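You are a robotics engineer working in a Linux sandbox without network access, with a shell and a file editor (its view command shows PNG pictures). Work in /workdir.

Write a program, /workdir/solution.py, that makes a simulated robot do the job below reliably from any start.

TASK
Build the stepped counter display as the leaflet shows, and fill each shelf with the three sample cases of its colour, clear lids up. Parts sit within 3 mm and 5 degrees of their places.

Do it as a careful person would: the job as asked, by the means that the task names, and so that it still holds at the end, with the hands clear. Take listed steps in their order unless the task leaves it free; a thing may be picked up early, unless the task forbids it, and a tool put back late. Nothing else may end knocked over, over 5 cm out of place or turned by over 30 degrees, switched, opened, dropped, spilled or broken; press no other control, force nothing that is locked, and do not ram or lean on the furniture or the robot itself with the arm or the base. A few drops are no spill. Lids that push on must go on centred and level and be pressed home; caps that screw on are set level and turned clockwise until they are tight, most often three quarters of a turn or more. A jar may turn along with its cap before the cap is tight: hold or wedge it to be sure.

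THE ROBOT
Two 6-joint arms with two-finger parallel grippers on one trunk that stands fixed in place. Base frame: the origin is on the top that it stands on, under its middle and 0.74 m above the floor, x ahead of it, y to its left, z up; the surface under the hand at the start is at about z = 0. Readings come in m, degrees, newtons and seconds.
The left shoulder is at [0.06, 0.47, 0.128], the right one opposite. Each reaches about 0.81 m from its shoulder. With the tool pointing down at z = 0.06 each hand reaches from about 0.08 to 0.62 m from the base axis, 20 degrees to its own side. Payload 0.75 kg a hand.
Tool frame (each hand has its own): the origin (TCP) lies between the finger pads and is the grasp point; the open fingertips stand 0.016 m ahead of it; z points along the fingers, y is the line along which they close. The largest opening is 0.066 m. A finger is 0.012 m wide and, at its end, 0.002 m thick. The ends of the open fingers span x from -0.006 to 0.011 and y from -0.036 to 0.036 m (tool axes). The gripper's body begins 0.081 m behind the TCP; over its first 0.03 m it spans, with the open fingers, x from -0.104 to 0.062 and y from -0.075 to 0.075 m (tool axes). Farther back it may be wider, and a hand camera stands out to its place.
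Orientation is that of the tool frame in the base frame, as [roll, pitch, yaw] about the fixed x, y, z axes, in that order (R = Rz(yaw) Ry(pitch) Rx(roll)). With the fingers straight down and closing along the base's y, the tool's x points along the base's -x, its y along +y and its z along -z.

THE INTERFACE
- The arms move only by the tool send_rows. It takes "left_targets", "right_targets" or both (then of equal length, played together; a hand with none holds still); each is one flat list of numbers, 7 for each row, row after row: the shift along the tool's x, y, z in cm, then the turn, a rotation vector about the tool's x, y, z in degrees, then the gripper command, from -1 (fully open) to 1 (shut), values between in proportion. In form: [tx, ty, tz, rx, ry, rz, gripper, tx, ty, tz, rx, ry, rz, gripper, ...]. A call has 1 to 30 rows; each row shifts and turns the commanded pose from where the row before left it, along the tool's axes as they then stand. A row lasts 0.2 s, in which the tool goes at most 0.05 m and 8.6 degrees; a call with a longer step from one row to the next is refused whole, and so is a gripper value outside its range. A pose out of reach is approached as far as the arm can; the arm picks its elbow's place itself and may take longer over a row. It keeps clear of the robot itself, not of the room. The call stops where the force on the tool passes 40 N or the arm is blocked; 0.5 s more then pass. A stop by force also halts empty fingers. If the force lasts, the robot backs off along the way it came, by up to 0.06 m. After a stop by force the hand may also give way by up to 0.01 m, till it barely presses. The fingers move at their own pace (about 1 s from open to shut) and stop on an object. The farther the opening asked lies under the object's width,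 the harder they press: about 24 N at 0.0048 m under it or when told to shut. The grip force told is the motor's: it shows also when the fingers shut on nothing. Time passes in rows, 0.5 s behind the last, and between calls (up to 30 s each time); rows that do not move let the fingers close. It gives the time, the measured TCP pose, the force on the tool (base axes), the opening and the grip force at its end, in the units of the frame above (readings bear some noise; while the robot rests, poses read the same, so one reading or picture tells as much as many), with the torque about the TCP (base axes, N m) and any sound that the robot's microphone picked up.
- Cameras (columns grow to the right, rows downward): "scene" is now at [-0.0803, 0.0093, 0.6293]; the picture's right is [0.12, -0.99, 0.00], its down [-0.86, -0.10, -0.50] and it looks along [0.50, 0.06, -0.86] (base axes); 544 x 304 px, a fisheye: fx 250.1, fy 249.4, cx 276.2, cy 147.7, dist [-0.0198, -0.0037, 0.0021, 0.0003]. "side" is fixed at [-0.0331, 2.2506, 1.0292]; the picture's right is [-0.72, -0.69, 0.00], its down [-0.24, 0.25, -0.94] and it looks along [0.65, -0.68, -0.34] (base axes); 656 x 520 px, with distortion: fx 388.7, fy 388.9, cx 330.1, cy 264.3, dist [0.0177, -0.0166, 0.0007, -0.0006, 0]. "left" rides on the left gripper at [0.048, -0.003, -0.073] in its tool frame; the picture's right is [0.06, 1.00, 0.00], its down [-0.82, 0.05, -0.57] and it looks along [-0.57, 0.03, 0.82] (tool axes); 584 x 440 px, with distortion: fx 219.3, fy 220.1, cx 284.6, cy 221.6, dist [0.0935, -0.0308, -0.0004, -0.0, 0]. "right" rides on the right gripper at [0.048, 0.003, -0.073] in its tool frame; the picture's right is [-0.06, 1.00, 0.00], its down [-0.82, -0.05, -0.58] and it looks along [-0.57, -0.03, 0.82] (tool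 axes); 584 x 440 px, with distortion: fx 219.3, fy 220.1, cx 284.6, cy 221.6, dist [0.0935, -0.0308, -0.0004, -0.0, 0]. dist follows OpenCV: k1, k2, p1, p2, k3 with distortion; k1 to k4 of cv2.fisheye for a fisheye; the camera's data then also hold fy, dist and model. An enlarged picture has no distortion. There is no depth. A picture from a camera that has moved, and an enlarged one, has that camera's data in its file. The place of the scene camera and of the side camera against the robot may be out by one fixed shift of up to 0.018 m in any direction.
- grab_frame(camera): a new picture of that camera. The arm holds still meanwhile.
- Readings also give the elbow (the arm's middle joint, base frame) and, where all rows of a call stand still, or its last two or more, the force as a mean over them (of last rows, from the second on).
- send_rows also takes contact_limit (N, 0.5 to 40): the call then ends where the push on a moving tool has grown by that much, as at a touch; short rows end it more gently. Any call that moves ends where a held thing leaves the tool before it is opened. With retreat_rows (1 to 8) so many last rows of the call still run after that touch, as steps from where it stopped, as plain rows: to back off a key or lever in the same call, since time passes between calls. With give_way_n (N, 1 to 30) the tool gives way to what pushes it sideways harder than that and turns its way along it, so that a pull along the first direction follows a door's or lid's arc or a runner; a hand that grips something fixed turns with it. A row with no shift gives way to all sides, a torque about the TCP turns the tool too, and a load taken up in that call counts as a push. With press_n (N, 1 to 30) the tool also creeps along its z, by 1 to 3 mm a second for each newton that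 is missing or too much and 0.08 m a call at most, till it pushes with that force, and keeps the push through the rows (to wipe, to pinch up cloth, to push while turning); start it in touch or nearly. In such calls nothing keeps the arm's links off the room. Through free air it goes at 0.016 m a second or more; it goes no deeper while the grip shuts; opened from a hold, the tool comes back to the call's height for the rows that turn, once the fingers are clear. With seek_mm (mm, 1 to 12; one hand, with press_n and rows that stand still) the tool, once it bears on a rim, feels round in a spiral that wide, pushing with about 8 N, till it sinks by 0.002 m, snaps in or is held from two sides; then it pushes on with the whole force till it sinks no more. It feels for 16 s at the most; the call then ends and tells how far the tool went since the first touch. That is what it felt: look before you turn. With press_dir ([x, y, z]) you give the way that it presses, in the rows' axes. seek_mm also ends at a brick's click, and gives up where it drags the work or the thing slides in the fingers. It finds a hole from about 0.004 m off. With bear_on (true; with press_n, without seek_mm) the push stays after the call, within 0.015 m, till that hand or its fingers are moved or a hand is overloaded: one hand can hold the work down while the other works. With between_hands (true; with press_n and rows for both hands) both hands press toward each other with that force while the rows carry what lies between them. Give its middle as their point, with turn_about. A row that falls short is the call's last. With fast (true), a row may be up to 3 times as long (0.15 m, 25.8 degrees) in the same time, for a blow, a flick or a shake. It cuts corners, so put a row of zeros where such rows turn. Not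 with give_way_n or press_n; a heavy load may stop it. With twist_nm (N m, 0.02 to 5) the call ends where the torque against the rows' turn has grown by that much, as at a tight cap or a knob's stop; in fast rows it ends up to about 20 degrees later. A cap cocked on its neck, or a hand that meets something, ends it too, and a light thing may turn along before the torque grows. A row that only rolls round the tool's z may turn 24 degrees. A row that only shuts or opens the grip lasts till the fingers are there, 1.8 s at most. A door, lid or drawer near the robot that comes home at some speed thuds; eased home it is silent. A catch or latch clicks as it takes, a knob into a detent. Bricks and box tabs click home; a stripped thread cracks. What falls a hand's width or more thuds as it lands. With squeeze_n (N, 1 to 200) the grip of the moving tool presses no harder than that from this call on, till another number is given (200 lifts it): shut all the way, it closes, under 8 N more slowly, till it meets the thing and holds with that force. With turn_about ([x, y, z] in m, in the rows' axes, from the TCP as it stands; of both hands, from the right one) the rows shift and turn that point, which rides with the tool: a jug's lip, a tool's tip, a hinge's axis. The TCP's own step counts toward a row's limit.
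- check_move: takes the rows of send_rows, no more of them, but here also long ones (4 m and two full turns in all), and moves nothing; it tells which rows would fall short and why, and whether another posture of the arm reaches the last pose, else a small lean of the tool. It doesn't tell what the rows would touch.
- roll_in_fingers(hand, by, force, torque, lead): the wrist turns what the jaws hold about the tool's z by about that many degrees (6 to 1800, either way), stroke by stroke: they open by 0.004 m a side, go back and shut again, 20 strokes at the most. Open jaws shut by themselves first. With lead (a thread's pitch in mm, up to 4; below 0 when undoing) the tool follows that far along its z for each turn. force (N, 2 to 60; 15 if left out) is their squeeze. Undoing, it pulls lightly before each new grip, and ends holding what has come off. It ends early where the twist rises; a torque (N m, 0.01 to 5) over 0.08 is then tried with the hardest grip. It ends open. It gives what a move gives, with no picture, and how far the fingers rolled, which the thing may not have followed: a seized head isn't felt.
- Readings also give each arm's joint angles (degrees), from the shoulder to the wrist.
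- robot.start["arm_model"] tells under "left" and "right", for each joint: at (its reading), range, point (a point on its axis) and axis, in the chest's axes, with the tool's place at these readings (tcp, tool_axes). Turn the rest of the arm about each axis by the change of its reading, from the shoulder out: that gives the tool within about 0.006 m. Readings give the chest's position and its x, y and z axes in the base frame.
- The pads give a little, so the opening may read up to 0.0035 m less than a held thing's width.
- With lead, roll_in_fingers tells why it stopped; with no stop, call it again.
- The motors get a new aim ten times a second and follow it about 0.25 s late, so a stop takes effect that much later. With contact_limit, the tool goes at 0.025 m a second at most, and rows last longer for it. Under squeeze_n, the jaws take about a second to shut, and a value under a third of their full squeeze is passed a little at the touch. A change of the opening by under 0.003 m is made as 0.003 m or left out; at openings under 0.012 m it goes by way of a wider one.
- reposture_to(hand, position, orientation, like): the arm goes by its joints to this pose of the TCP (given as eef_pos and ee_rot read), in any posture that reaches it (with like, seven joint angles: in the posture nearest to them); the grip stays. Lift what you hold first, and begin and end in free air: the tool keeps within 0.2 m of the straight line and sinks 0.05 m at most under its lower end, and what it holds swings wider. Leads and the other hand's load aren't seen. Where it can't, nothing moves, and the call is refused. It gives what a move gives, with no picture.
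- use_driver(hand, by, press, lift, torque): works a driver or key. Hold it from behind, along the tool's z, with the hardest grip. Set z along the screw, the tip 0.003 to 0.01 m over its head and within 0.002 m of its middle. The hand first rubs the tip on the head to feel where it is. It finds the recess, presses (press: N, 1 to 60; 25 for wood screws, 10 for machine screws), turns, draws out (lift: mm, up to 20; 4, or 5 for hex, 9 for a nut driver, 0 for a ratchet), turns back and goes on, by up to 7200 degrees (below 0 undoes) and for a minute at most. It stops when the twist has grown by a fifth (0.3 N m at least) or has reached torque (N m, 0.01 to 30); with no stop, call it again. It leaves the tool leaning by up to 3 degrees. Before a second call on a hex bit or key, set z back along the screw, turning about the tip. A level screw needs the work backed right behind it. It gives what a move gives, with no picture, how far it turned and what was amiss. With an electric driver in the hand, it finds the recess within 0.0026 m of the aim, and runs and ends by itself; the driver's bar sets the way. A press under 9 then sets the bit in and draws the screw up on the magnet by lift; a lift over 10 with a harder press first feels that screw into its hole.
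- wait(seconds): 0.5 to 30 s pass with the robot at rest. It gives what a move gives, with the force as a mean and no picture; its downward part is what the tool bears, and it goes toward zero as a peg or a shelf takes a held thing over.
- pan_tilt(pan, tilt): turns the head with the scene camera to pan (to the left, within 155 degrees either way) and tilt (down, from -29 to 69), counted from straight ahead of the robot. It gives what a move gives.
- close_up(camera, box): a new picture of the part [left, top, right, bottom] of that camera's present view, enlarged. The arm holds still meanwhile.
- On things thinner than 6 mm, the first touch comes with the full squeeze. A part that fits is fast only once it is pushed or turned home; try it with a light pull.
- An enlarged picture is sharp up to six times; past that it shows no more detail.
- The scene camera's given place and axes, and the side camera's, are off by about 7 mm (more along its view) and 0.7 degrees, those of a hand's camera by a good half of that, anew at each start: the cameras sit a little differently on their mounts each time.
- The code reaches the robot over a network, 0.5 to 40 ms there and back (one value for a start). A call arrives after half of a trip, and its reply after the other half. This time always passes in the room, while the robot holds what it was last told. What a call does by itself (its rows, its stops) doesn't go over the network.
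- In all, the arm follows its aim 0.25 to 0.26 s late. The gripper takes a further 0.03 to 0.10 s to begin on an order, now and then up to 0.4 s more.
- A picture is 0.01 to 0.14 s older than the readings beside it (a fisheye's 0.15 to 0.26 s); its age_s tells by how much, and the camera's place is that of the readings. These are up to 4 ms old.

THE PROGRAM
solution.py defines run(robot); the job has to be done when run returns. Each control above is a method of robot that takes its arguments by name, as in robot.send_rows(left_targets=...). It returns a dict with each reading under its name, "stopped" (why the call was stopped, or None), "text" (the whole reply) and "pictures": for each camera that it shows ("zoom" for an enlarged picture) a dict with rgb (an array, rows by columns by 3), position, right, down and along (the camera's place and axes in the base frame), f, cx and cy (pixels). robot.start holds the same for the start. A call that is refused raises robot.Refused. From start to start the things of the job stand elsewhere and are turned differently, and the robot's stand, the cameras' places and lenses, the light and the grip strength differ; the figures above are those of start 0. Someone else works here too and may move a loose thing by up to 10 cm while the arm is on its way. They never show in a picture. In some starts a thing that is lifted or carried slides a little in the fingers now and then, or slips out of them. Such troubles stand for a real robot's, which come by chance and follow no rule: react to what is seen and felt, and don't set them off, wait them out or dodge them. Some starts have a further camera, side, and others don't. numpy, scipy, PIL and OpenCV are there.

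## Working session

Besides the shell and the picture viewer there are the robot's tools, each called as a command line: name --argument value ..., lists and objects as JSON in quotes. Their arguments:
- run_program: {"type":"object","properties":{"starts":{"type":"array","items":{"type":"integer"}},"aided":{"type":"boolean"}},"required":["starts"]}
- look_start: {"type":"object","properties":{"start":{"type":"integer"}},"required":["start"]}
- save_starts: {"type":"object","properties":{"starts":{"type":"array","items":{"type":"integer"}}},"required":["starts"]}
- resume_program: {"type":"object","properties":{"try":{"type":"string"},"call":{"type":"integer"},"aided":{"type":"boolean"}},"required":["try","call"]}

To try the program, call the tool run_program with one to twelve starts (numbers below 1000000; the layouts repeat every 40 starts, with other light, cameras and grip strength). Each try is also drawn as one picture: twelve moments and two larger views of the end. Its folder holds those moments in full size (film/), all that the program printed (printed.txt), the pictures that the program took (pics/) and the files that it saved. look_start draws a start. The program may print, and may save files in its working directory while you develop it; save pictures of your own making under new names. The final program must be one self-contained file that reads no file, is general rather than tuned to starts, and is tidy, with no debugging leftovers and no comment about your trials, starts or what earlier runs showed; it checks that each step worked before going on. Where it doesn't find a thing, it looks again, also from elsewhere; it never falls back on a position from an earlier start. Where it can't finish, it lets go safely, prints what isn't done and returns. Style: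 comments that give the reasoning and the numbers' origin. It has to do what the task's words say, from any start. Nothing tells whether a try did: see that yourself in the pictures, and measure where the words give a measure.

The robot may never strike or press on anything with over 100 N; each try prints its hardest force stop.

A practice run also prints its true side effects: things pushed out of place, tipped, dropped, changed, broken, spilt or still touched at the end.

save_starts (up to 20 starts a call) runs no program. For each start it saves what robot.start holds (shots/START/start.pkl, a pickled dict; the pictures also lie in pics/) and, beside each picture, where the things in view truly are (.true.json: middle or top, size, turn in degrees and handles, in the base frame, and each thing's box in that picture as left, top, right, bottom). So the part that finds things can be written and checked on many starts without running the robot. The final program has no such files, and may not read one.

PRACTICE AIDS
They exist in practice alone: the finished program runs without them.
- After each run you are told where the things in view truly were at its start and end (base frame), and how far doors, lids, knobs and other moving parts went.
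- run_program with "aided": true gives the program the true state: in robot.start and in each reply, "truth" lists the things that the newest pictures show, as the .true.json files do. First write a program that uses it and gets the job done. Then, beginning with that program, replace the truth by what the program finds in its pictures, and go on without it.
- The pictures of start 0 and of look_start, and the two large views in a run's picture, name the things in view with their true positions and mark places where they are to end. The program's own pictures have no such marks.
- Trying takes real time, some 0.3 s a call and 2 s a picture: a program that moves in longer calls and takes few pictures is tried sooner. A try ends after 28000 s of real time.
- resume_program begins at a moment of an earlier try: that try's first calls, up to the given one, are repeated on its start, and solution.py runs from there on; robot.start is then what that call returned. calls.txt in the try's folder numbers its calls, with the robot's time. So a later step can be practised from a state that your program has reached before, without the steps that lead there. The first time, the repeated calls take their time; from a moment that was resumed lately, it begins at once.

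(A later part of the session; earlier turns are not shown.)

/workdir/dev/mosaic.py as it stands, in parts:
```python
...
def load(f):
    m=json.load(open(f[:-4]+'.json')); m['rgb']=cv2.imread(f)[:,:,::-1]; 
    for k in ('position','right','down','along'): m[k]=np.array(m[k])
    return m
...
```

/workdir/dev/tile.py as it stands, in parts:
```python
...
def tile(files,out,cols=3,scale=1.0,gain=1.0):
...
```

```bash
cd /workdir; cat src/c_vision.py
```

```text
from a_geom import *


# ------------------------------------------------------------------ fitting edge models to pictures

# Weights on red, green and blue that sum to zero: grey gives 0, the named colour a large value.
TINT = {'wood': np.array([1, 0, -1]), 'pink': np.array([1, -1, 0]),
        'teal': np.array([-1, 0.7, 0.3]), 'yellow': np.array([0.5, 0.5, -1])}


class Shape:
    """The edges that a camera can find on a thing, and convex solids that hide what is behind. Given in mm.

    An edge may name the side on which the thing's colour shows stronger (a lit top face against a side
    face or the background). That tells apart edges which run close together.
    """

    def __init__(self):
        self.edges, self.rich_side = np.zeros((0, 2, 3)), np.zeros((0, 3))
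        self.solids = []

    def line(self, a, b, rich=(0, 0, 0)):
        self.edges = np.r_[self.edges, np.array([[a, b]], float) * MM]
        self.rich_side = np.r_[self.rich_side, [unit(rich)]]

    def ring(self, half_x, half_y, z, rich=None, radius=0.0, at=(0, 0)):
        """A level rectangle; a rounded corner is drawn as three chords. rich: 'in', 'out' or 'up'."""
        points = []
        for k, (sx, sy) in enumerate([(1, 1), (-1, 1), (-1, -1), (1, -1)]):
            for a in (np.array([0, 30, 60, 90]) + 90 * k) * DEG if radius else [0]:
                points.append([at[0] + sx * (half_x - radius) + radius * np.cos(a),
                               at[1] + sy * (half_y - radius) + radius * np.sin(a), z])
        for a, b in zip(np.array(points), np.roll(points, -1, 0)):
            inward = np.cross(UP, b - a)
            self.line(a, b, {'in': inward, 'out': -inward, 'up': UP, None: 0 * UP}[rich])

    def posts(self, half_x, half_y, low, high, at=(0, 0)):
        for sx in (-1, 1):
            for sy in (-1, 1):
                x, y = at[0] + sx * half_x, at[1] + sy * half_y
                self.line((x, y, low), (x, y, high))

    def box(self, xs, ys, zs):
        self.hull([(x, y, z) for x in xs for y in ys for z in zs])

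    def hull(self, points):
        points = np.array(points, float) * MM
        planes = np.unique(ConvexHull(points).equations.round(7), axis=0)
        self.solids.append((planes, points))


class Body:
    """A thing, a hand or a camera: its pose on its parent (None: in the base frame), and its shape."""

    def __init__(self, name, shape=None, local=None, parent=None, colour=None):
        self.name, self.shape, self.parent, self.colour = name, shape, parent, colour
        self.local = np.eye(4) if local is None else local

    @property
    def T(self):
        return self.local if self.parent is None else self.parent.T @ self.local

    def put(self, T, parent=None):
        self.parent = parent
        self.local = T if parent is None else inv(parent.T) @ T

    def rides_on(self, other):
        return self is other or (self.parent is not None and self.parent.rides_on(other))


class View:
    """A picture without distortion, and the camera that took it (x right, y down, z along)."""

    def __init__(self, picture, camera, white=(1, 1, 1)):
        self.camera = camera
        self.rgb = (picture['rgb'] / np.asarray(white)).astype(np.float32)
        self.f, self.centre = picture['f'], np.array([picture['cx'], picture['cy']])
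        self.size = np.array(self.rgb.shape[1::-1])
        # In the logarithm a shadow changes no edge's contrast; the 20 keeps the grain of dark places down.
        self.log = np.log(self.rgb + 20)
        self.maps = None

    def project(self, points):
        local = carry(inv(self.camera.T), points)
        return local[..., :2] / np.maximum(local[..., 2:], 1e-4) * self.f + self.centre

    def rays(self, pixels):
        xy = (np.asarray(pixels, float) - self.centre) / self.f
        return np.concatenate([xy, np.ones_like(xy[..., :1])], -1) @ self.camera.T[:3, :3].T

    def sample(self, image, pixels):
        pixels = pixels.astype(np.float32)
        return cv2.remap(image, pixels[..., 0], pixels[..., 1], cv2.INTER_LINEAR, borderMode=cv2.BORDER_REPLICATE)

    def edge_maps(self):
        """For 12 directions, at half size: how clearly (0 to 1) an edge of that direction passes near each pixel."""
        if self.maps is None:
            soft = cv2.GaussianBlur(self.log, (0, 0), 1.3)
            gx, gy = cv2.Sobel(soft, -1, 1, 0) / 8, cv2.Sobel(soft, -1, 0, 1) / 8
            a, b = (cv2.GaussianBlur(m.sum(2), (0, 0), 1.2) for m in (gx * gx - gy * gy, 2 * gx * gy))
            size, angle = np.hypot(a, b) ** 0.5, np.arctan2(b, a)
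            size /= size + 0.02 + cv2.GaussianBlur(size, (0, 0), 6)
            self.maps = [cv2.GaussianBlur((size * np.exp(8 * (np.cos(angle - k * np.pi / 6) - 1))).astype(np.float32),
                                          (0, 0), 1.5)[::2, ::2] for k in range(12)]
        return self.maps


def hidden(points, eye, bodies, margin=0.0):
    """Which of the points one of the bodies hides from the eye."""
    blocked = np.zeros(len(points), bool)
    for body in bodies:
        back = inv(body.T)
        start = carry(back, points)
        way = carry(back, eye) - start
        for planes, _ in body.shape.solids:
            # The solids count as 0.15 mm smaller, so that none hides its own edges.
            outside = start @ planes[:, :3].T + planes[:, 3] + 0.15 * MM - margin
            rate = way @ planes[:, :3].T
            cross = -outside / np.where(np.abs(rate) < 1e-9, 1e-9, rate)
            enter = np.where(rate <= -1e-9, cross, 0).max(1).clip(0)
            leave = np.where(rate > -1e-9, cross, 1).min(1)
            blocked |= enter < leave
    return blocked


class Pieces:
    """The short pieces of one body's edges that a view should show."""
    LENGTH = 16  # pixels

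    def __init__(self, view, body, blockers, border=4):
        self.view, self.body = view, body
        eye = view.camera.T
        ends = carry(body.T, body.shape.edges)
        along = np.linspace(0, 1, 9)[:, None]
        probes = ends[:, None, 0] * (1 - along) + ends[:, None, 1] * along
        depth = carry(inv(eye), probes)[..., 2].clip(0.04).min(1)
        count = np.ceil(norm(ends[:, 1] - ends[:, 0]) * view.f / depth / self.LENGTH).astype(int).clip(1, 60)
        self.edge = np.repeat(np.arange(len(count)), count)
        self.part = np.concatenate([(np.arange(n) + 0.5) / n for n in count])
        self.share = 1 / count[self.edge]
        self.place(body.shape.edges)
        points, reach = carry(body.T, self.points), self.half @ body.T[:3, :3].T
        pixels = view.project(points)
        keep = (carry(inv(eye), points)[:, 2] > 0.02) & (pixels > border).all(1) & (pixels < view.size - border).all(1)
        keep &= norm(view.project(points + reach) - pixels) > 1.5
        for side in (-0.7, 0.7):
            keep[keep] = ~hidden((points + side * reach)[keep], eye[:3, 3], blockers)
        self.edge, self.part, self.share = self.edge[keep], self.part[keep], self.share[keep]
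        self.place(body.shape.edges)

    def place(self, edges):
        a, b = edges[self.edge, 0], edges[self.edge, 1]
        self.points, self.half = a + (b - a) * self.part[:, None], (b - a) * self.share[:, None] / 2

    def pixels(self):
        return self.view.project(carry(self.body.T, self.points))

    def aim(self):
        self.origin = self.pixels()
        self.reach = self.view.project(carry(self.body.T, self.points + self.half)) - self.origin
        self.normal = unit(self.reach)[:, ::-1] * [1, -1]

    def scan(self, width):
        """Finds the steps of colour across each piece, to a fraction of a pixel."""
        self.aim()
        across = np.arange(-width - 4, width + 5)
        line = self.origin[:, None] + self.normal[:, None] * across[:, None]
        profile = np.mean([self.view.sample(self.view.log, line + t * self.reach[:, None])
                           for t in np.linspace(-0.8, 0.8, 9)], 0)
        step = norm(gaussian_filter1d(profile, 1.0, axis=1, order=1))
        before, here, after = step[:, 2:-4], step[:, 3:-3], step[:, 4:-2]
        self.offsets = across[3:-3] + 0.5 * (before - after) / np.minimum(before - 2 * here + after, -1e-9)
        # A crisp edge stands out from its flanks; the soft edge of a shadow does not.
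        crisp = here - 0.5 * np.minimum(step[:, :-6], step[:, 6:])
        peak = (here >= before) & (here > after)
        self.clarity = np.where(peak, crisp ** 2 / (crisp ** 2 + 0.014 ** 2), 0)
        self.offsets = np.where(peak, self.offsets, 1e3)
        if self.body.colour:
            rich = self.body.shape.rich_side[self.edge] * MM
            side = ((self.view.project(carry(self.body.T, self.points + rich)) - self.origin) * self.normal).sum(1)
            rise = gaussian_filter1d(np.exp(profile) @ TINT[self.body.colour], 1.0, axis=1, order=1)[:, 3:-3]
            self.clarity[rise * side[:, None] < -1e-3] *= 0.15
        self.length = np.minimum(2 * norm(self.reach) / self.LENGTH, 1)

    def match(self, tolerance):
        """For each piece the way to the likeliest step, and how much that counts."""
        miss = self.offsets - ((self.pixels() - self.origin) * self.normal).sum(1)[:, None]
        merit = self.clarity * np.exp(-0.5 * (miss / tolerance) ** 2)
        best = (np.arange(len(miss)), merit.argmax(1))
        return np.where(merit[best] > 1e-4, miss[best], 0), merit[best] * self.length

    def slopes(self, free):
        """How the pieces move in the picture with each free pose: pieces x 2 x (6 for each pose)."""
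        eye = self.view.camera.T
        points = carry(self.body.T, self.points)
        x, y, z = carry(inv(eye), points).T
        lens = np.stack([np.c_[1 / z, 0 * z, -x / z ** 2], np.c_[0 * z, 1 / z, -y / z ** 2]], 1) * self.view.f
        lens = lens @ eye[:3, :3].T
        slopes = np.zeros((len(points), 2, 6 * len(free)))
        for k, node in enumerate(free):
            sign = self.body.rides_on(node) - self.view.camera.rides_on(node)
            if sign:
                shift = sign * lens @ node.T[:3, :3]
                slopes[..., 6 * k:6 * k + 3] = shift
                slopes[..., 6 * k + 3:6 * k + 6] = np.cross(carry(inv(node.T), points)[:, None], shift)
        return slopes


class Fit:
    """Moves the free bodies till the edges of the given ones lie on the edges in the views.

    sights: (view, bodies) pairs. free: {body: spread of its pose as it is believed now}.
    """
    NOISE = 1.0  # pixels; more than the grain gives, as the errors along an edge are not independent

    def __init__(self, sights, free, blockers):
        self.sights, self.free, self.blockers = sights, list(free), blockers
        self.believed = self.state()
        self.weight = np.concatenate([free[node] for node in self.free]) ** -2.0
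        self.pieces, self.covariance = [], np.diag(1 / self.weight)

    def state(self):
        return [node.local for node in self.free]

    def restore(self, state):
        for node, local in zip(self.free, state):
            node.local = local

    def drift(self):
        return np.concatenate([to_step(inv(a) @ b) for a, b in zip(self.believed, self.state())])

    def cut(self, sights, border=4):
        pieces = [Pieces(view, body, self.blockers, border) for view, bodies in sights for body in bodies]
        return [p for p in pieces if len(p.points)]

    def solve(self, rows, misses, weights):
        normal = np.diag(self.weight)
        pull = -self.weight * self.drift()
        for row, miss, weight in zip(rows, misses, weights):
            normal += (row.T * weight) @ row
            pull += (row.T * weight) @ miss
        self.covariance = np.linalg.inv(normal)
        step = (self.covariance @ pull).reshape(-1, 6)
        self.restore([local @ from_step(s) for local, s in zip(self.state(), step)])

    def refine(self, stages=((8, 3.5), (5, 1.8), (3, 1.0)), sights=None):
        for width, tolerance in stages:
            self.pieces = self.cut(sights or self.sights)
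            for p in self.pieces:
                p.scan(width)
            rows = [np.einsum('ni,nij->nj', p.normal, p.slopes(self.free)) for p in self.pieces]
            for _ in range(5):
                found = [p.match(tolerance) for p in self.pieces]
                self.solve(rows, [m for m, _ in found], [w / (self.NOISE * tolerance) ** 2 for _, w in found])
        return self

    def tally(self, body=None):
        """How much edge was found where it should be, and how much should be there (in pieces)."""
        pieces = [p for p in self.pieces if body is None or p.body is body]
        return sum(p.match(1.0)[1].sum() for p in pieces), sum(p.length.sum() for p in pieces)

    def quality(self, body=None):
        found, expected = self.tally(body)
        return found / (expected + 3)

    def search(self, view, bodies, radius, turns=(0,), scales=(1,), keep=4):
        """For a first guess that is up to radius pixels off: slides the edges over the picture, refines
        the best few matches and keeps the one that shows the most edge."""
        pieces = self.cut([(view, bodies)], border=-radius // 2)
        if not pieces:
            return self
        for p in pieces:
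            p.aim()
        pixels, normals, reach = (np.concatenate([getattr(p, a) for p in pieces]) for a in ('origin', 'normal', 'reach'))
        middle, r = pixels.mean(0), int(radius) // 2
        maps = [np.pad(m, 2 * r + 80) for m in view.edge_maps()]
        guesses = []
        for turn, scale in product(turns, scales):
            moved = (pixels - middle) @ rot('z', turn)[:2, :2].T * scale + middle
            kinds = np.round((np.arctan2(normals[:, 1], normals[:, 0]) / DEG + turn) / 15).astype(int) % 12
            score = np.zeros((2 * r + 1, 2 * r + 1), np.float32)
            for (u, v), kind, length in zip(np.round(moved / 2).astype(int) + r + 80, kinds, norm(reach).clip(0, 8)):
                score += maps[kind][v:v + 2 * r + 1, u:u + 2 * r + 1] * length
            for v, u in zip(*np.nonzero(score == cv2.dilate(score, np.ones((5, 5))))):
                guesses.append((score[v, u], moved + 2 * np.array([u - r, v - r])))
        start, results, tried = self.state(), [], []
        for _, target in sorted(guesses, key=lambda g: -g[0]):
            if any(norm(target - other).mean() < 4 for other in tried):
                continue
            tried.append(target)
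            self.restore(start)
            for _ in range(3):
                rows = np.concatenate([p.slopes(self.free) for p in pieces]).reshape(2 * len(target), -1)
                miss = target - np.concatenate([p.pixels() for p in pieces])
                self.solve([rows], [miss.ravel()], [np.full(miss.size, 2.0 / len(target))])
            self.refine(((12, 5.0), (8, 3.0), (4, 1.3)), [(view, bodies)])
            found, expected = self.tally()
            results.append((found - 0.2 * expected - 0.5 * (self.weight * self.drift() ** 2).sum(), self.state()))
            if len(tried) == keep:
                break
        self.restore(max(results, key=lambda result: result[0])[1])
        return self
```

```bash
cd /workdir; cat dev/kin.py dev/ex.py dev/pshapes.py dev/dv.py dev/tile.py
```

```text
import numpy as np
from scipy.spatial.transform import Rotation as Rot
def R_of(e): return Rot.from_euler('xyz',e,degrees=True).as_matrix()
def Rx(a): return R_of([a,0,0])
def Ry(a): return R_of([0,a,0])
def Rz(a): return R_of([0,0,a])
SH={'left':np.array([0.06,0.47,0.128]),'right':np.array([0.06,-0.47,0.128])}
SG={'left':-1,'right':1}
LO=np.array([-175,-104,2,-175,-105,-175.]);HI=np.array([175,70,178,175,126,175.])
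UP=np.array([0.05955,0,0.3]);FORE=0.3;HAND=0.1998
def fk(h,q):
    s=SG[h]
    R=Rz(s*q[0])@Ry(q[1]); e=SH[h]+R@UP
    R=R@Ry(q[2]); w=e+R@[0,0,FORE]
    R=R@Rz(s*q[3])@Ry(q[4])@Rz(s*q[5])
    return w+R[:,2]*HAND,R,e,w
def ik(h,p,R,flip=False):
    s=SG[h]
    w=p-R[:,2]*HAND-SH[h]
    yaw=np.degrees(np.arctan2(w[1],w[0])); r=np.hypot(w[0],w[1]); d=np.linalg.norm(w)
    L1=np.linalg.norm(UP); off=np.degrees(np.arctan2(UP[0],UP[2]))
    c=(d*d-L1*L1-FORE**2)/(2*L1*FORE)
    if abs(c)>1: return None
    bend=np.degrees(np.arccos(c))
    a=np.degrees(np.arctan2(r,w[2]))-np.degrees(np.arctan2(FORE*np.sin(np.radians(bend)),L1+FORE*c))
    q2=a-off; q3=bend+off
    M=(Rz(yaw)@Ry(q2+q3)).T@R
    q5=np.degrees(np.arccos(np.clip(M[2,2],-1,1)))
    q4=np.degrees(np.arctan2(M[1,2],M[0,2])); q6=np.degrees(np.arctan2(M[2,1],-M[2,0]))
    if flip: q5=-q5;q4=(q4+360)%360-180;q6=(q6+360)%360-180
    q=np.array([s*yaw,q2,q3,s*q4,q5,s*q6])
    if (q<LO).any() or (q>HI).any(): return None
    return q
D=R_of([180,0,180])
from kin import *
class Bot:
    def __init__(s,robot): s.robot=robot; s.r=robot.start
    def pose(s,h): return np.array(s.r[h+'_eef_pos']), R_of(s.r[h+'_ee_rot'])
    def move(s,h,p,R,g=-1,step=0.035,**kw):
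        p=np.array(p,float)
        p0,R0=s.pose(h)
        rv=Rot.from_matrix(R0.T@R).as_rotvec()
        n=int(max(np.linalg.norm(p-p0)/step,np.degrees(np.linalg.norm(rv))/8,0))+1
        rows=[];Rc=R0
        for i in range(n):
            rows+=list(Rc.T@(p-p0)/n*100)+list(np.degrees(rv)/n)+[g]
            Rc=Rc@Rot.from_rotvec(rv/n).as_matrix()
        r=s.robot.send_rows(**{h+'_targets':[float(x) for x in rows]},**kw)
        s.r=r
        print(h,'want',p.round(4),Rot.from_matrix(R).as_euler('xyz',degrees=True).round(1),'got',r[h+'_eef_pos'],r[h+'_ee_rot'],r[h+'_joint angles'],r[h+'_force'],r['stopped'])
        return r
    def jmove(s,h,p,R,g=-1):
        # joint-space interpolation through rows
        q1=ik(h,np.array(p,float),R); assert q1 is not None,(p,R)
        q0=np.delete(np.array(s.r[h+'_joint angles']),2)
        n=1
        while True:
            P=[fk(h,q0+(q1-q0)*i/n)[:2] for i in range(n+1)]
            P[0]=s.pose(h)
            rows=[]
            for a,b in zip(P,P[1:]):
                rows.append(list(a[1].T@(b[0]-a[0])*100)+list(Rot.from_matrix(a[1].T@b[1]).as_rotvec(degrees=True))+[g])
            rows=np.array(rows)
            if np.linalg.norm(rows[:,:3],axis=1).max()<3.5 and np.linalg.norm(rows[:,3:6],axis=1).max()<8.2: break
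            n+=1
        for i in range(0,n,30):
            r=s.r=s.robot.send_rows(**{h+'_targets':[float(x) for x in rows[i:i+30].ravel()]})
        print(h,'want',np.round(p,4),q1.round(1),'got',r[h+'_eef_pos'],r[h+'_ee_rot'],r[h+'_joint angles'],r[h+'_force'],r['stopped'],'minz',min(x[0][2] for x in P))
        return r
C=np.array([0.048,0,-0.073]); A=np.array([-0.57,0,0.82]);A/=np.linalg.norm(A); Rc=np.c_[[0,1,0],np.cross(A,[0,1,0]),A]
def campose(cam,tgt,roll):
    cam=np.array(cam,float); a=np.array(tgt)-cam;a/=np.linalg.norm(a)
    r=np.cross(a,[0,0,1]);r/=np.linalg.norm(r)
    W=np.c_[r,np.cross(a,r),a]@Rz(roll); R=W@Rc.T; return cam-R@C,R
def bestcam(h,cam,tgt,pix_up=25,q0=None):
    """tool pose that puts tgt pix_up degrees above the picture's middle"""
    cam=np.array(cam,float); a=np.array(tgt)-cam;a/=np.linalg.norm(a)
    r=np.cross(a,[0.01,0,1]);r/=np.linalg.norm(r)
    best=None
    for roll in range(0,360,10):
        W=np.c_[r,np.cross(a,r),a]@Rz(roll)@Rx(-pix_up); R=W@Rc.T; p=cam-R@C
        q=ik(h,p,R)
        if q is None or q[2]<25: continue
        cost=abs(q[3])*0.5+abs(q[5])*0.2-300*min(p[2],0.16)*5
        if best is None or cost<best[0]: best=(cost,p,R,q)
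    return best[1:3] if best else None
def proj(pic,P):
    d=np.array(P)-pic['position']; x=d@pic['right']/(d@pic['along']); y=d@pic['down']/(d@pic['along'])
    if 'dist' not in pic: return np.stack([x*pic['f']+pic['cx'],y*pic['f']+pic['cy']],-1)
    k=pic['dist']; r2=x*x+y*y
    if pic['model']=='fisheye':
        r=np.sqrt(r2)+1e-12;t=np.arctan(r); s=t*(1+k[0]*t**2+k[1]*t**4+k[2]*t**6+k[3]*t**8)/r
    else: s=1+k[0]*r2+k[1]*r2*r2
    return np.stack([x*s*pic['f']+pic['cx'],y*s*pic['fy']+pic['cy']],-1)
def zoom(robot,pic,cam,P,w):
    u,v=proj(pic,P); H,W=pic['rgb'].shape[:2]; hh=w*H/W
    x=min(max(u-w/2,0),W-w); y=min(max(v-hh/2,0),H-hh)
    return robot.close_up(camera=cam,box=[int(x),int(y),int(x+w),int(y+hh)])['pictures']['zoom']
def tool(azim,tilt,flip=False):
    """fingers lean by tilt toward the horizontal direction azim; they close across it"""
    R=Rz(azim)@Ry(-tilt)@D
    return R@Rz(180) if flip else R
def grip(b,h,g,**kw):
    b.r=b.robot.send_rows(**{h+'_targets':[0,0,0,0,0,0,g]},**kw); print('grip',b.r[h+'_gripper_width'],b.r[h+'_finger_force'])
import sys; sys.path.insert(0,'/workdir/src')
from c_vision import *
P0=dict(base=8,gy=88,rx=92.3,ry=9.4,rr=6.5,gx=86.4,gw=3.3,fun=2,funz=18.4,top=20.8,px=96,py=103,
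 sx=24,sy=100,sh=9.5,slx=9.5,sly=3.5,slc=88,pk=18.15,pky=18.15,pkc=54,pkz=4,
 t0=24,t1=46,t2=68,r0=34,r1=-18,r2=-70,c0=60,c1=8,c2=-44,tw=9,th=10,tc=1.7,tcz=3.7,ft=102,fb=82,fc=-77.3,fw=2.5,fch=1.2,cl=86,ct=3,
 ch=17.5,cr=5,cb=8,cwall=1.2,ctop=18,lh=17.3,chb=17.5,
 hy=100,hz=75,hr=7,hx=2,by=90,bz0=22,bz1=70.6)
def plinth(p):
    s=Shape(); p=type('P',(),p)
    s.ring(p.px,p.py,0); s.ring(p.px,p.py,p.base,'in'); s.posts(p.px,p.py,0,p.base); s.box((-p.px,p.px),(-p.py,p.py),(0,p.base))
    for y in (-p.gy,p.gy):
        s.ring(p.rx,p.ry,p.base,'out',p.rr,(0,y)); s.ring(p.rx,p.ry,p.top,'in',p.rr,(0,y))
        s.ring(p.gx+p.fun,p.gw+p.fun,p.top,None,0,(0,y)); s.ring(p.gx,p.gw,p.funz,'out',0,(0,y))
        for k in (-1,1):
            s.hull([(x,y+k*w,z) for x in (-88,88) for w,z in [(p.gw,p.base),(p.gw,p.funz),(p.gw+p.fun,p.top),(p.ry,p.top),(p.ry,p.base)]])
            s.hull([(k*x,y+w*m,z) for m in (-1,1) for x,w in [(p.gx+p.fun,p.ry-0.6),(p.rx,p.ry-p.rr+1)] for z in (p.base,p.top)])
    return s
def shelf(p):
    s=Shape(); p=type('P',(),p)
    s.ring(p.sx,p.sy,0,'up'); s.ring(p.sx,p.sy,p.sh,'in'); s.posts(p.sx,p.sy,0,p.sh)
    for y in (-p.slc,p.slc): s.ring(p.slx,p.sly,p.sh,'out',0,(0,y))
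    for y in (-p.pkc,0,p.pkc): s.ring(p.pk,p.pky,p.sh,'out',0,(0,y)); s.ring(p.pk,p.pky,p.pkz,'in',0,(0,y))
    s.box((-p.sx,p.sx),(-p.sy,p.sy),(0,p.pkz))
    for k in (-1,1):
        s.box((k*p.pk,k*p.sx),(-p.sy,p.sy),(0,p.sh))
        s.box((-p.sx,p.sx),(k*p.pky,k*(p.pkc-p.pky)),(0,p.sh)); s.box((-p.sx,p.sx),(k*(p.pkc+p.pky),k*p.sy),(0,p.sh))
    return s
def cheek(p):
    s=Shape(); p=type('P',(),p)
    o=[(-p.cl,0),(p.cl,0)]
    for front,back,c,t in [(p.cl,p.r0,p.c0,p.t0),(p.r0,p.r1,p.c1,p.t1),(p.r1,p.r2,p.c2,p.t2)]:
        tab=[(c+p.tw,t),(c+p.tw,t+p.th-p.tcz),(c+p.tw-p.tc,t+p.th),(c-p.tw+p.tc,t+p.th),(c-p.tw,t+p.th-p.tcz),(c-p.tw,t)]
        o+=[(front,t)]+tab+[(back,t)]
        s.box((-p.cl,front),(-p.ct,p.ct),(0,t)); s.hull([(x,y,z) for x,z in tab for y in (-p.ct,p.ct)])
    a=[(p.r2,p.ft),(p.fc+p.fw+p.fch,p.ft),(p.fc+p.fw,p.ft-3),(p.fc+p.fw,p.fb)]
    b=[(p.fc-p.fw,p.fb),(p.fc-p.fw,p.ft-3),(p.fc-p.fw-p.fch,p.ft),(-p.cl,p.ft)]
    o+=a+b
    s.box((-p.cl,p.r2),(-p.ct,p.ct),(0,p.fb))
    for q in (a+[(p.r2,p.fb)],b+[(-p.cl,p.fb)]): s.hull([(x,y,z) for x,z in q for y in (-p.ct,p.ct)])
    for (x,z),(x2,z2) in zip(o,o[1:]+o[:1]):
        for y in (-p.ct,p.ct): s.line((x,y,z),(x2,y,z2),(0,-y,0) if z==z2 and z>0 else (0,0,0))
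        s.line((x,-p.ct,z),(x,p.ct,z))
    return s
def case(p):
    s=Shape(); p=type('P',(),p)
    s.ring(p.chb,p.chb,0,'up',p.cr); s.ring(p.ch,p.ch,p.cb,'in',p.cr); s.ring(p.ch-p.cwall,p.ch-p.cwall,p.cb,'out',p.cr-p.cwall); s.ring(p.lh,p.lh,p.ctop,None,p.cr)
    c=p.ch-p.cr*0.8
    s.hull([(a*x,b*y,z) for a in (-1,1) for b in (-1,1) for x,y in ((p.ch,c),(c,p.ch)) for z in (0,p.cb)])
    return s
def header(p):
    s=Shape(); p=type('P',(),p)
    r=Shape(); r.ring(p.hy,p.hz/2,0,None,p.hr,(0,p.hz/2)); o=r.edges[:,0,:2]/MM
    for x in (-p.hx,p.hx):
        for q in (o,np.array([(-p.by,p.bz0),(p.by,p.bz0),(p.by,p.bz1),(-p.by,p.bz1)])):
            for a,b in zip(q,np.roll(q,-1,0)): s.line((x,*a),(x,*b))
    s.hull([(x,y,z) for y,z in o[[0,3,4,7,8,11,12,15]] for x in (-p.hx,p.hx)])
    return s
def holder(hx,hy,h):
    s=Shape(); s.box((-hx,hx),(-hy,hy),(0,h)); return s
import sys,glob,json; sys.path.insert(0,'/workdir/src')
from c_vision import *
from mosaic import load
np.set_printoptions(precision=2,suppress=True,linewidth=160)
def rpic(run,n,start=None): return load(glob.glob(f'/workdir/runs/{run:03d}_start{"*" if start is None else start}/pics/{n:03d}_*.png')[0])
def cam_T(m):
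    R=np.c_[m['right'],m['down'],m['along']]; u,_,v=np.linalg.svd(R); return pose(m['position'],u@v)
def draw(view,pieces,label='',gain=1.3):
    im=np.ascontiguousarray(np.clip((view.rgb/255.)**(1/gain)*255,0,255).astype(np.uint8)[:,:,::-1])
    for p in pieces:
        if p.view is not view: continue
        w=p.match(1.0)[1]/np.maximum(p.length,1e-3) if hasattr(p,'offsets') else np.ones(len(p.points))
        a=view.project(carry(p.body.T,p.points-0.6*p.half));b=view.project(carry(p.body.T,p.points+0.6*p.half))
        for x,y,k in zip(a,b,w): cv2.line(im,tuple((x*16).astype(int)),tuple((y*16).astype(int)),(0,255,0) if k>0.35 else (0,0,255),1,cv2.LINE_AA,4)
    cv2.putText(im,label,(3,14),0,0.5,(0,255,255),1)
    return im
def sheet(ims,cols=3,out='/workdir/dev/v/t.png',scale=1):
    H=max(i.shape[0] for i in ims);W=max(i.shape[1] for i in ims); rows=(len(ims)+cols-1)//cols
    S=np.zeros((rows*H,cols*W,3),np.uint8)
    for k,i in enumerate(ims): S[k//cols*H:k//cols*H+i.shape[0],k%cols*W:k%cols*W+i.shape[1]]=i
    if scale!=1: S=cv2.resize(S,None,fx=scale,fy=scale,interpolation=cv2.INTER_AREA)
    cv2.imwrite(out,S)
import sys,cv2,numpy as np,glob,os
def tile(files,out,cols=3,scale=1.0,gain=1.0):
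    ims=[]
    for f in files:
        im=cv2.imread(f); im=np.clip((im/255.)**(1/gain)*255,0,255).astype(np.uint8)
        if scale!=1: im=cv2.resize(im,None,fx=scale,fy=scale,interpolation=cv2.INTER_AREA if scale<1 else cv2.INTER_CUBIC)
        cv2.putText(im,os.path.basename(f)[:-4],(3,14),0,0.5,(0,255,255),1); ims.append(im)
    H=max(i.shape[0] for i in ims);W=max(i.shape[1] for i in ims)
    rows=(len(ims)+cols-1)//cols
    S=np.zeros((rows*H,cols*W,3),np.uint8)
    for k,i in enumerate(ims): S[k//cols*H:k//cols*H+i.shape[0],k%cols*W:k%cols*W+i.shape[1]]=i
    cv2.imwrite(out,S)
if __name__=='__main__':
    run=glob.glob(f'/workdir/runs/{int(sys.argv[1]):03d}_*')[0]
    fs=[glob.glob(f'{run}/pics/{int(n):03d}_*.png')[0] for n in sys.argv[2].split(',')]
    tile(fs,'/workdir/dev/v/t.png',*[eval(a) for a in sys.argv[3:]])
```

View /workdir/start0/pics/000_scene.png

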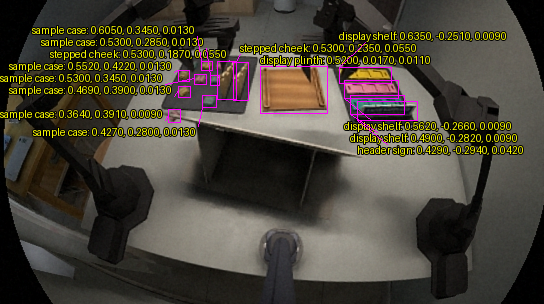

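```bash
cd /workdir; cat solution.py; cat dev/mosaic.py; ls runs; ls runs/009_start0 runs/009_start0/pics; python3 -c "
import json;d=json.load(open('shots/0/pics/000_scene.true.json'));print(json.dumps(d)[:3500])"
```

```text
import sys; sys.path.insert(0,'/workdir/dev')
from ex import *
import ex
ex.print=lambda *a,**k:None
VL=[((0.36,0.075,0.13),(0.43,0.088,0.02),[230,100]),((0.42,0.088,0.15),(0.46,0.095,0.02),[330,110]),((0.44,0.40,0.14),(0.48,0.235,0.07),[300,110]),((0.37,0.40,0.11),(0.469,0.39,0.01),[200,100]),((0.45,0.385,0.14),(0.469,0.39,0.01),[200,100])]
VR=[((0.525,-0.32,0.16),(0.555,-0.28,0.01),[400,200]),((0.55,-0.4,0.13),(0.575,-0.34,0.01),[300,100]),((0.30,-0.33,0.16),(0.43,-0.294,0.04),[400]),((0.50,-0.05,0.17),(0.53,0.187,0.05),[300,170])]
def run(robot):
    b=Bot(robot)
    b.move('right',[0.35,-0.4,0.28],D)
    for h,V in (('left',VL),('right',VR)):
        for cam,tgt,ws in V:
            p,R=bestcam(h,cam,tgt)
            b.jmove(h,p+[0,0,max(0.0,0.16-p[2])],R)
            b.jmove(h,p,R)
            b.r=robot.wait(seconds=0.5)
            pic=robot.grab_frame(camera=h)['pictures'][h]
            for w in ws: zoom(robot,pic,h,tgt,w)
            b.move(h,p+[0,0,max(0.0,0.16-p[2])],R)
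        if h=='left': b.jmove('left',[0.35,0.55,0.26],D)
import sys,json,glob,cv2,numpy as np
def load(f):
    m=json.load(open(f[:-4]+'.json')); m['rgb']=cv2.imread(f)[:,:,::-1]; 
    for k in ('position','right','down','along'): m[k]=np.array(m[k])
    return m
def mosaic(files,a,up,f,W,H):
    a=np.array(a,float);a/=np.linalg.norm(a); r=np.cross(a,up);r/=np.linalg.norm(r);d=np.cross(a,r)
    u,v=np.meshgrid(np.arange(W)-W/2,np.arange(H)-H/2)
    rays=a+u[...,None]/f*r+v[...,None]/f*d
    out=np.zeros((H,W,3),np.uint8)
    for fn in files:
        m=load(fn); z=rays@m['along']
        x=(rays@m['right']/z*m['f']+m['cx']).astype(np.float32); y=(rays@m['down']/z*m['f']+m['cy']).astype(np.float32)
        im=cv2.remap(m['rgb'],x,y,cv2.INTER_LINEAR)
        ok=(z>0)&(x>=0)&(y>=0)&(x<m['rgb'].shape[1]-1)&(y<m['rgb'].shape[0]-1)
        out[ok]=im[ok]
    return out
if __name__=='__main__':
    fs=sorted(glob.glob('/workdir/runs/006_start0/pics/*zoom.png'))
    for i in (0,1):
        o=mosaic(fs[8*i:8*i+8],[-0.85,-0.2,-0.52],[0,0,1],650,1700,1000)
        cv2.imwrite(f'/workdir/dev/v/leaf{i}.png',o[:,:,::-1])
002_start1
003_start0
005_start0
006_start0
007_start0
008_start0
009_start0
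009_start1
009_start2
009_start3
009_start4
009_start5
009_start6
009_start7
009_start8
009_start9
010_start0
runs/009_start0:
calls.txt
film
film.png
pics
printed.txt
solution.py

runs/009_start0/pics:
000_left.json
000_left.png
000_right.json
000_right.png
000_scene.json
000_scene.png
000_side.json
000_side.png
005_scene.json
005_scene.png
006_zoom.json
006_zoom.png
007_zoom.json
007_zoom.png
008_zoom.json
008_zoom.png
009_zoom.json
009_zoom.png
{"time_s": 0.0, "things": [{"name": "display plinth", "centre": [0.52, 0.017, 0.011], "size": [0.206, 0.192, 0.021], "yaw": 100.0, "tilt": 0, "foot_top_z": [0.0, 0.021], "box": [260, 66, 327, 113]}, {"name": "stepped cheek", "centre": [0.53, 0.187, 0.055], "size": [0.006, 0.172, 0.102], "yaw": 90.0, "tilt": 0, "foot_top_z": [0.004, 0.106], "box": [233, 62, 248, 100]}, {"name": "stepped cheek", "centre": [0.53, 0.235, 0.055], "size": [0.006, 0.172, 0.102], "yaw": 90.0, "tilt": 0, "foot_top_z": [0.004, 0.106], "box": [217, 61, 236, 99]}, {"name": "display shelf", "centre": [0.562, -0.266, 0.009], "size": [0.2, 0.048, 0.01], "yaw": 102.0, "tilt": 0, "foot_top_z": [0.004, 0.014], "box": [344, 80, 398, 98]}, {"name": "sample case", "centre": [0.53, 0.345, 0.013], "size": [0.035, 0.035, 0.018], "yaw": 83.0, "tilt": 0, "foot_top_z": [0.004, 0.022], "box": [194, 74, 206, 84]}, {"name": "sample case", "centre": [0.605, 0.285, 0.013], "size": [0.035, 0.035, 0.018], "yaw": 83.0, "tilt": 0, "foot_top_z": [0.004, 0.022]}, {"name": "sample case", "centre": [0.364, 0.391, 0.009], "size": [0.035, 0.035, 0.018], "yaw": 147.0, "tilt": 0, "foot_top_z": [0.0, 0.018], "box": [168, 109, 180, 122]}, {"name": "display shelf", "centre": [0.49, -0.282, 0.009], "size": [0.2, 0.048, 0.01], "yaw": 102.0, "tilt": 0, "foot_top_z": [0.004, 0.014], "box": [350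, 95, 404, 114]}, {"name": "sample case", "centre": [0.605, 0.405, 0.013], "size": [0.035, 0.035, 0.018], "yaw": 93.0, "tilt": 0, "foot_top_z": [0.004, 0.022]}, {"name": "sample case", "centre": [0.427, 0.28, 0.013], "size": [0.035, 0.035, 0.018], "yaw": -6.0, "tilt": 0, "foot_top_z": [0.004, 0.022], "box": [202, 95, 216, 107]}, {"name": "sample case", "centre": [0.53, 0.285, 0.013], "size": [0.035, 0.035, 0.018], "yaw": 98.0, "tilt": 0, "foot_top_z": [0.004, 0.022], "box": [210, 75, 219, 85]}, {"name": "display shelf", "centre": [0.635, -0.251, 0.009], "size": [0.2, 0.048, 0.01], "yaw": 102.0, "tilt": 0, "foot_top_z": [0.004, 0.014], "box": [339, 67, 391, 83]}, {"name": "sample case", "centre": [0.469, 0.39, 0.013], "size": [0.035, 0.035, 0.018], "yaw": 44.0, "tilt": 0, "foot_top_z": [0.004, 0.022], "box": [178, 86, 190, 97]}, {"name": "sample case", "centre": [0.552, 0.422, 0.013], "size": [0.035, 0.035, 0.018], "yaw": 163.0, "tilt": 0, "foot_top_z": [0.004, 0.022], "box": [178, 70, 189, 81]}, {"name": "sample case", "centre": [0.605, 0.345, 0.013], "size": [0.035, 0.035, 0.018], "yaw": 88.0, "tilt": 0, "foot_top_z": [0.004, 0.022], "box": [201, 61, 212, 70]}, {"name": "header sign", "centre": [0.429, -0.294, 0.042], "size": [0.2, 0.004, 0.075], "yaw": 102.0, "tilt": 0, "foot_top_z": [0.004, 0.079], "box": [357, 101, 417, 120]}]}
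```

```bash
cd /workdir; python3 - <<'E'
import sys; sys.path.insert(0,'dev')
from tile import tile
tile([f'runs/009_start0/pics/00{i}_zoom.png' for i in (6,7,8,9)]+['runs/009_start0/pics/005_scene.png','runs/009_start0/pics/000_side.png'],'dev/v/t.png',3,1.0,1.2)
E
```

```text
(no output)
```

View /workdir/dev/v/t.png

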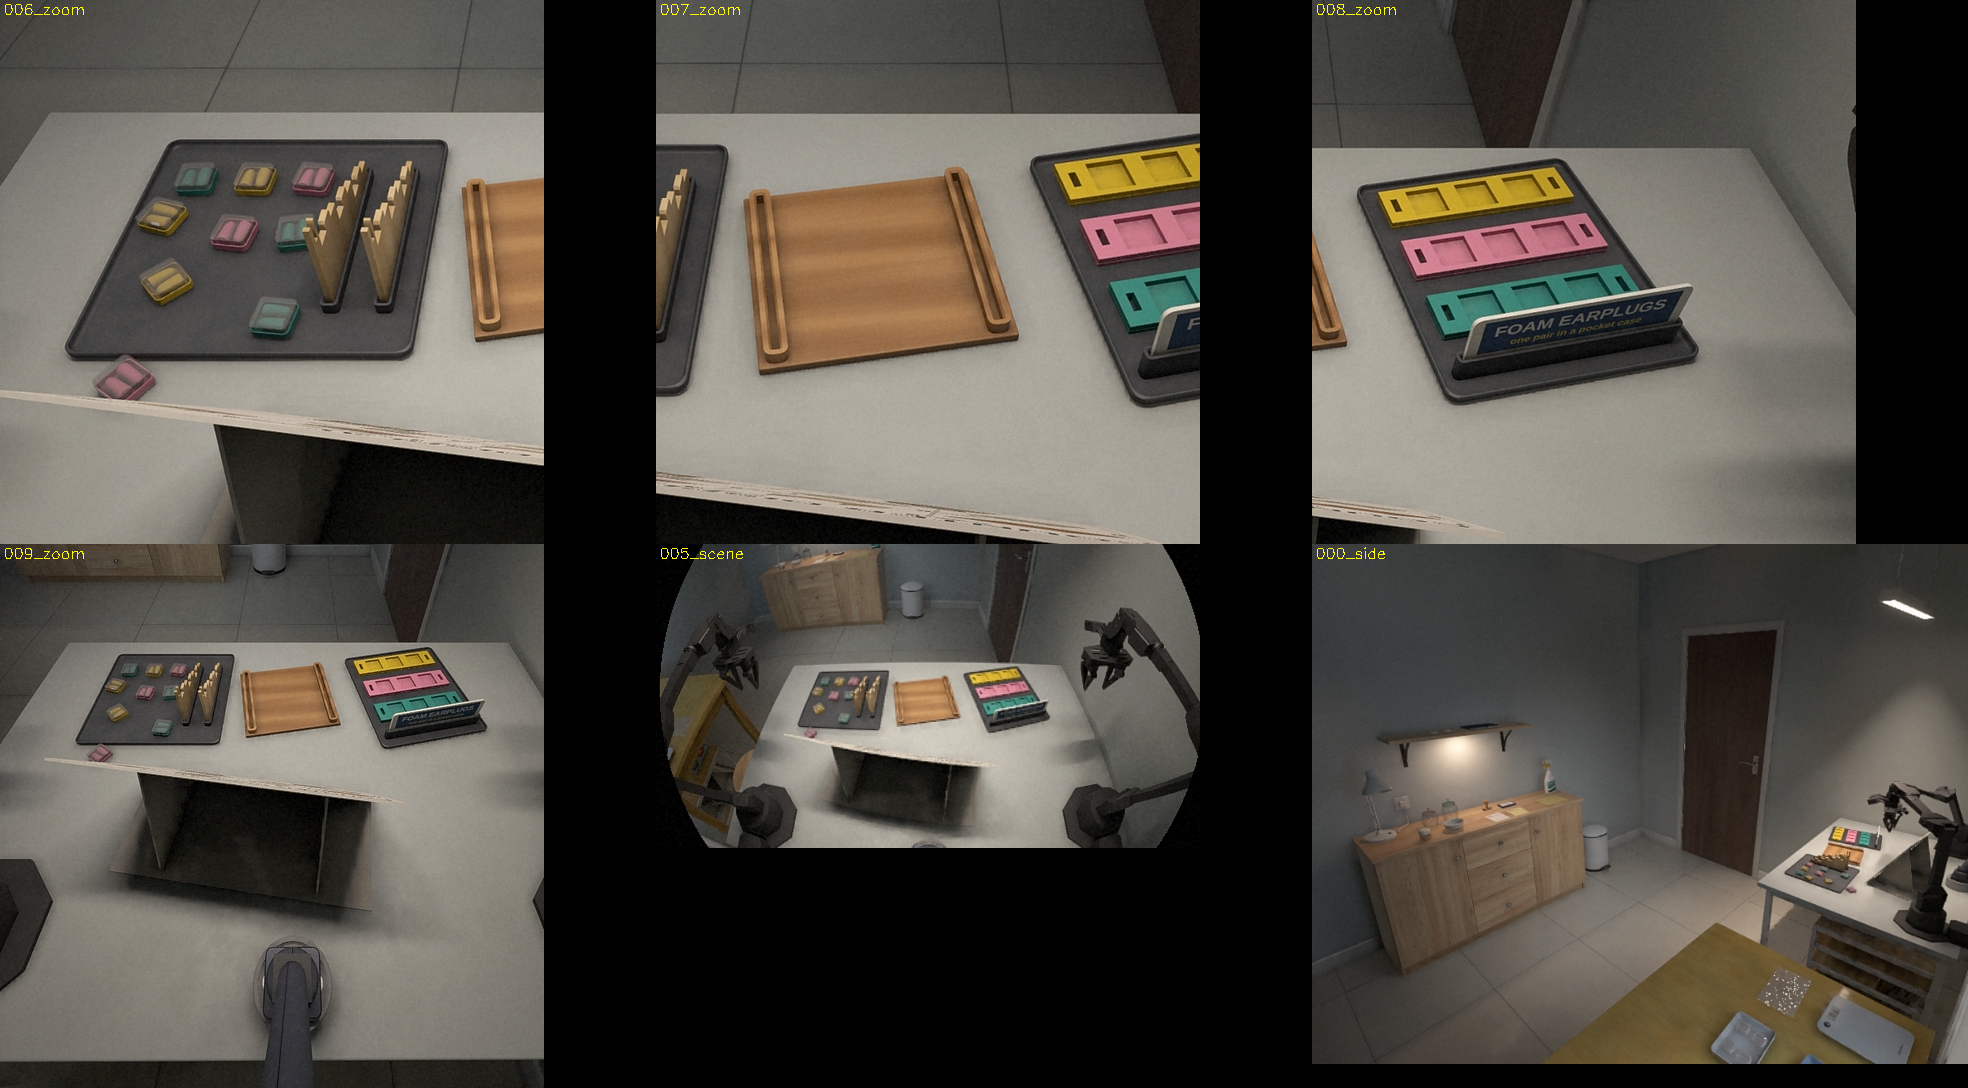

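```bash
cd /workdir; python3 - <<'E'
import json,glob
for s in range(20):
    d=json.load(open(f'shots/{s}/pics/000_scene.true.json'))
    t={}
    for f in glob.glob(f'shots/{s}/pics/*.true.json'):
        for x in json.load(open(f))['things']: t.setdefault(x['name'],{})[tuple(x['centre'])]=x
    p=list(t['display plinth'].values())[0]
    cs=sorted((c[0],c[1]) for c in t['sample case'])
    print(s,p['centre'][:2],p['yaw'],'cheek',[(c[:2],v['yaw']) for c,v in t['stepped cheek'].items()][:1],'near cases',cs[:2], [k for k in t if k not in('display plinth','sample case','stepped cheek','display shelf','header sign')])
E
python3 - <<'E'
import sys; sys.path.insert(0,'/workdir/dev')
from tile import tile
tile([f'/workdir/runs/009_start{i}/pics/009_zoom.png' for i in range(10)],'/workdir/dev/v/t.png',5,0.7,1.3)
E
```

```text
0 [0.52, 0.017] 100.0 cheek [((0.53, 0.187), 90.0)] near cases [(0.364, 0.391), (0.427, 0.28)] []
1 [0.498, -0.008] 84.0 cheek [((0.48, 0.187), 90.0)] near cases [(0.31, 0.346), (0.384, 0.284)] []
2 [0.552, -0.061] -161.0 cheek [((0.53, 0.137), 90.0)] near cases [(0.362, 0.331), (0.455, 0.235)] []
3 [0.513, -0.043] 87.0 cheek [((0.53, 0.137), 90.0)] near cases [(0.361, 0.233), (0.455, 0.235)] []
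4 [0.559, -0.041] -7.0 cheek [((0.53, 0.137), 90.0)] near cases [(0.363, 0.252), (0.363, 0.314)] []
5 [0.618, 0.015] -83.0 cheek [((0.53, 0.187), 90.0)] near cases [(0.36, 0.394), (0.367, 0.315)] []
6 [0.523, -0.034] -90.0 cheek [((0.539, 0.135), 89.0)] near cases [(0.362, 0.289), (0.457, 0.349)] []
7 [0.573, -0.025] 9.0 cheek [((0.53, 0.187), 90.0)] near cases [(0.361, 0.281), (0.362, 0.387)] []
8 [0.604, 0.009] -74.0 cheek [((0.53, 0.187), 90.0)] near cases [(0.36, 0.414), (0.365, 0.324)] []
9 [0.502, -0.047] 108.0 cheek [((0.532, 0.149), 90.0)] near cases [(0.362, 0.332), (0.417, 0.242)] []
10 [0.522, 0.014] 94.0 cheek [((0.53, 0.187), 90.0)] near cases [(0.365, 0.388), (0.369, 0.278)] []
11 [0.502, -0.019] 81.0 cheek [((0.53, 0.187), 90.0)] near cases [(0.361, 0.286), (0.362, 0.35)] []
12 [0.554, -0.078] -110.0 cheek [((0.53, 0.137), 90.0)] near cases [(0.365, 0.279), (0.44, 0.367)] []
13 [0.52, 0.037] 82.0 cheek [((0.521, 0.204), 90.0)] near cases [(0.408, 0.299), (0.408, 0.365)] []
14 [0.577, -0.034] -91.0 cheek [((0.53, 0.137), 90.0)] near cases [(0.362, 0.261), (0.363, 0.369)] []
15 [0.513, -0.042] 73.0 cheek [((0.53, 0.137), 90.0)] near cases [(0.36, 0.315), (0.363, 0.249)] []
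16 [0.563, -0.059] 169.0 cheek [((0.53, 0.137), 90.0)] near cases [(0.36, 0.324), (0.455, 0.235)] []
17 [0.544, -0.079] 148.0 cheek [((0.53, 0.137), 90.0)] near cases [(0.364, 0.257), (0.428, 0.297)] []
18 [0.51, -0.041] 159.0 cheek [((0.53, 0.137), 90.0)] near cases [(0.367, 0.353), (0.414, 0.293)] []
19 [0.5, -0.035] 90.0 cheek [((0.543, 0.129), 91.0)] near cases [(0.361, 0.23), (0.368, 0.334)] []
```

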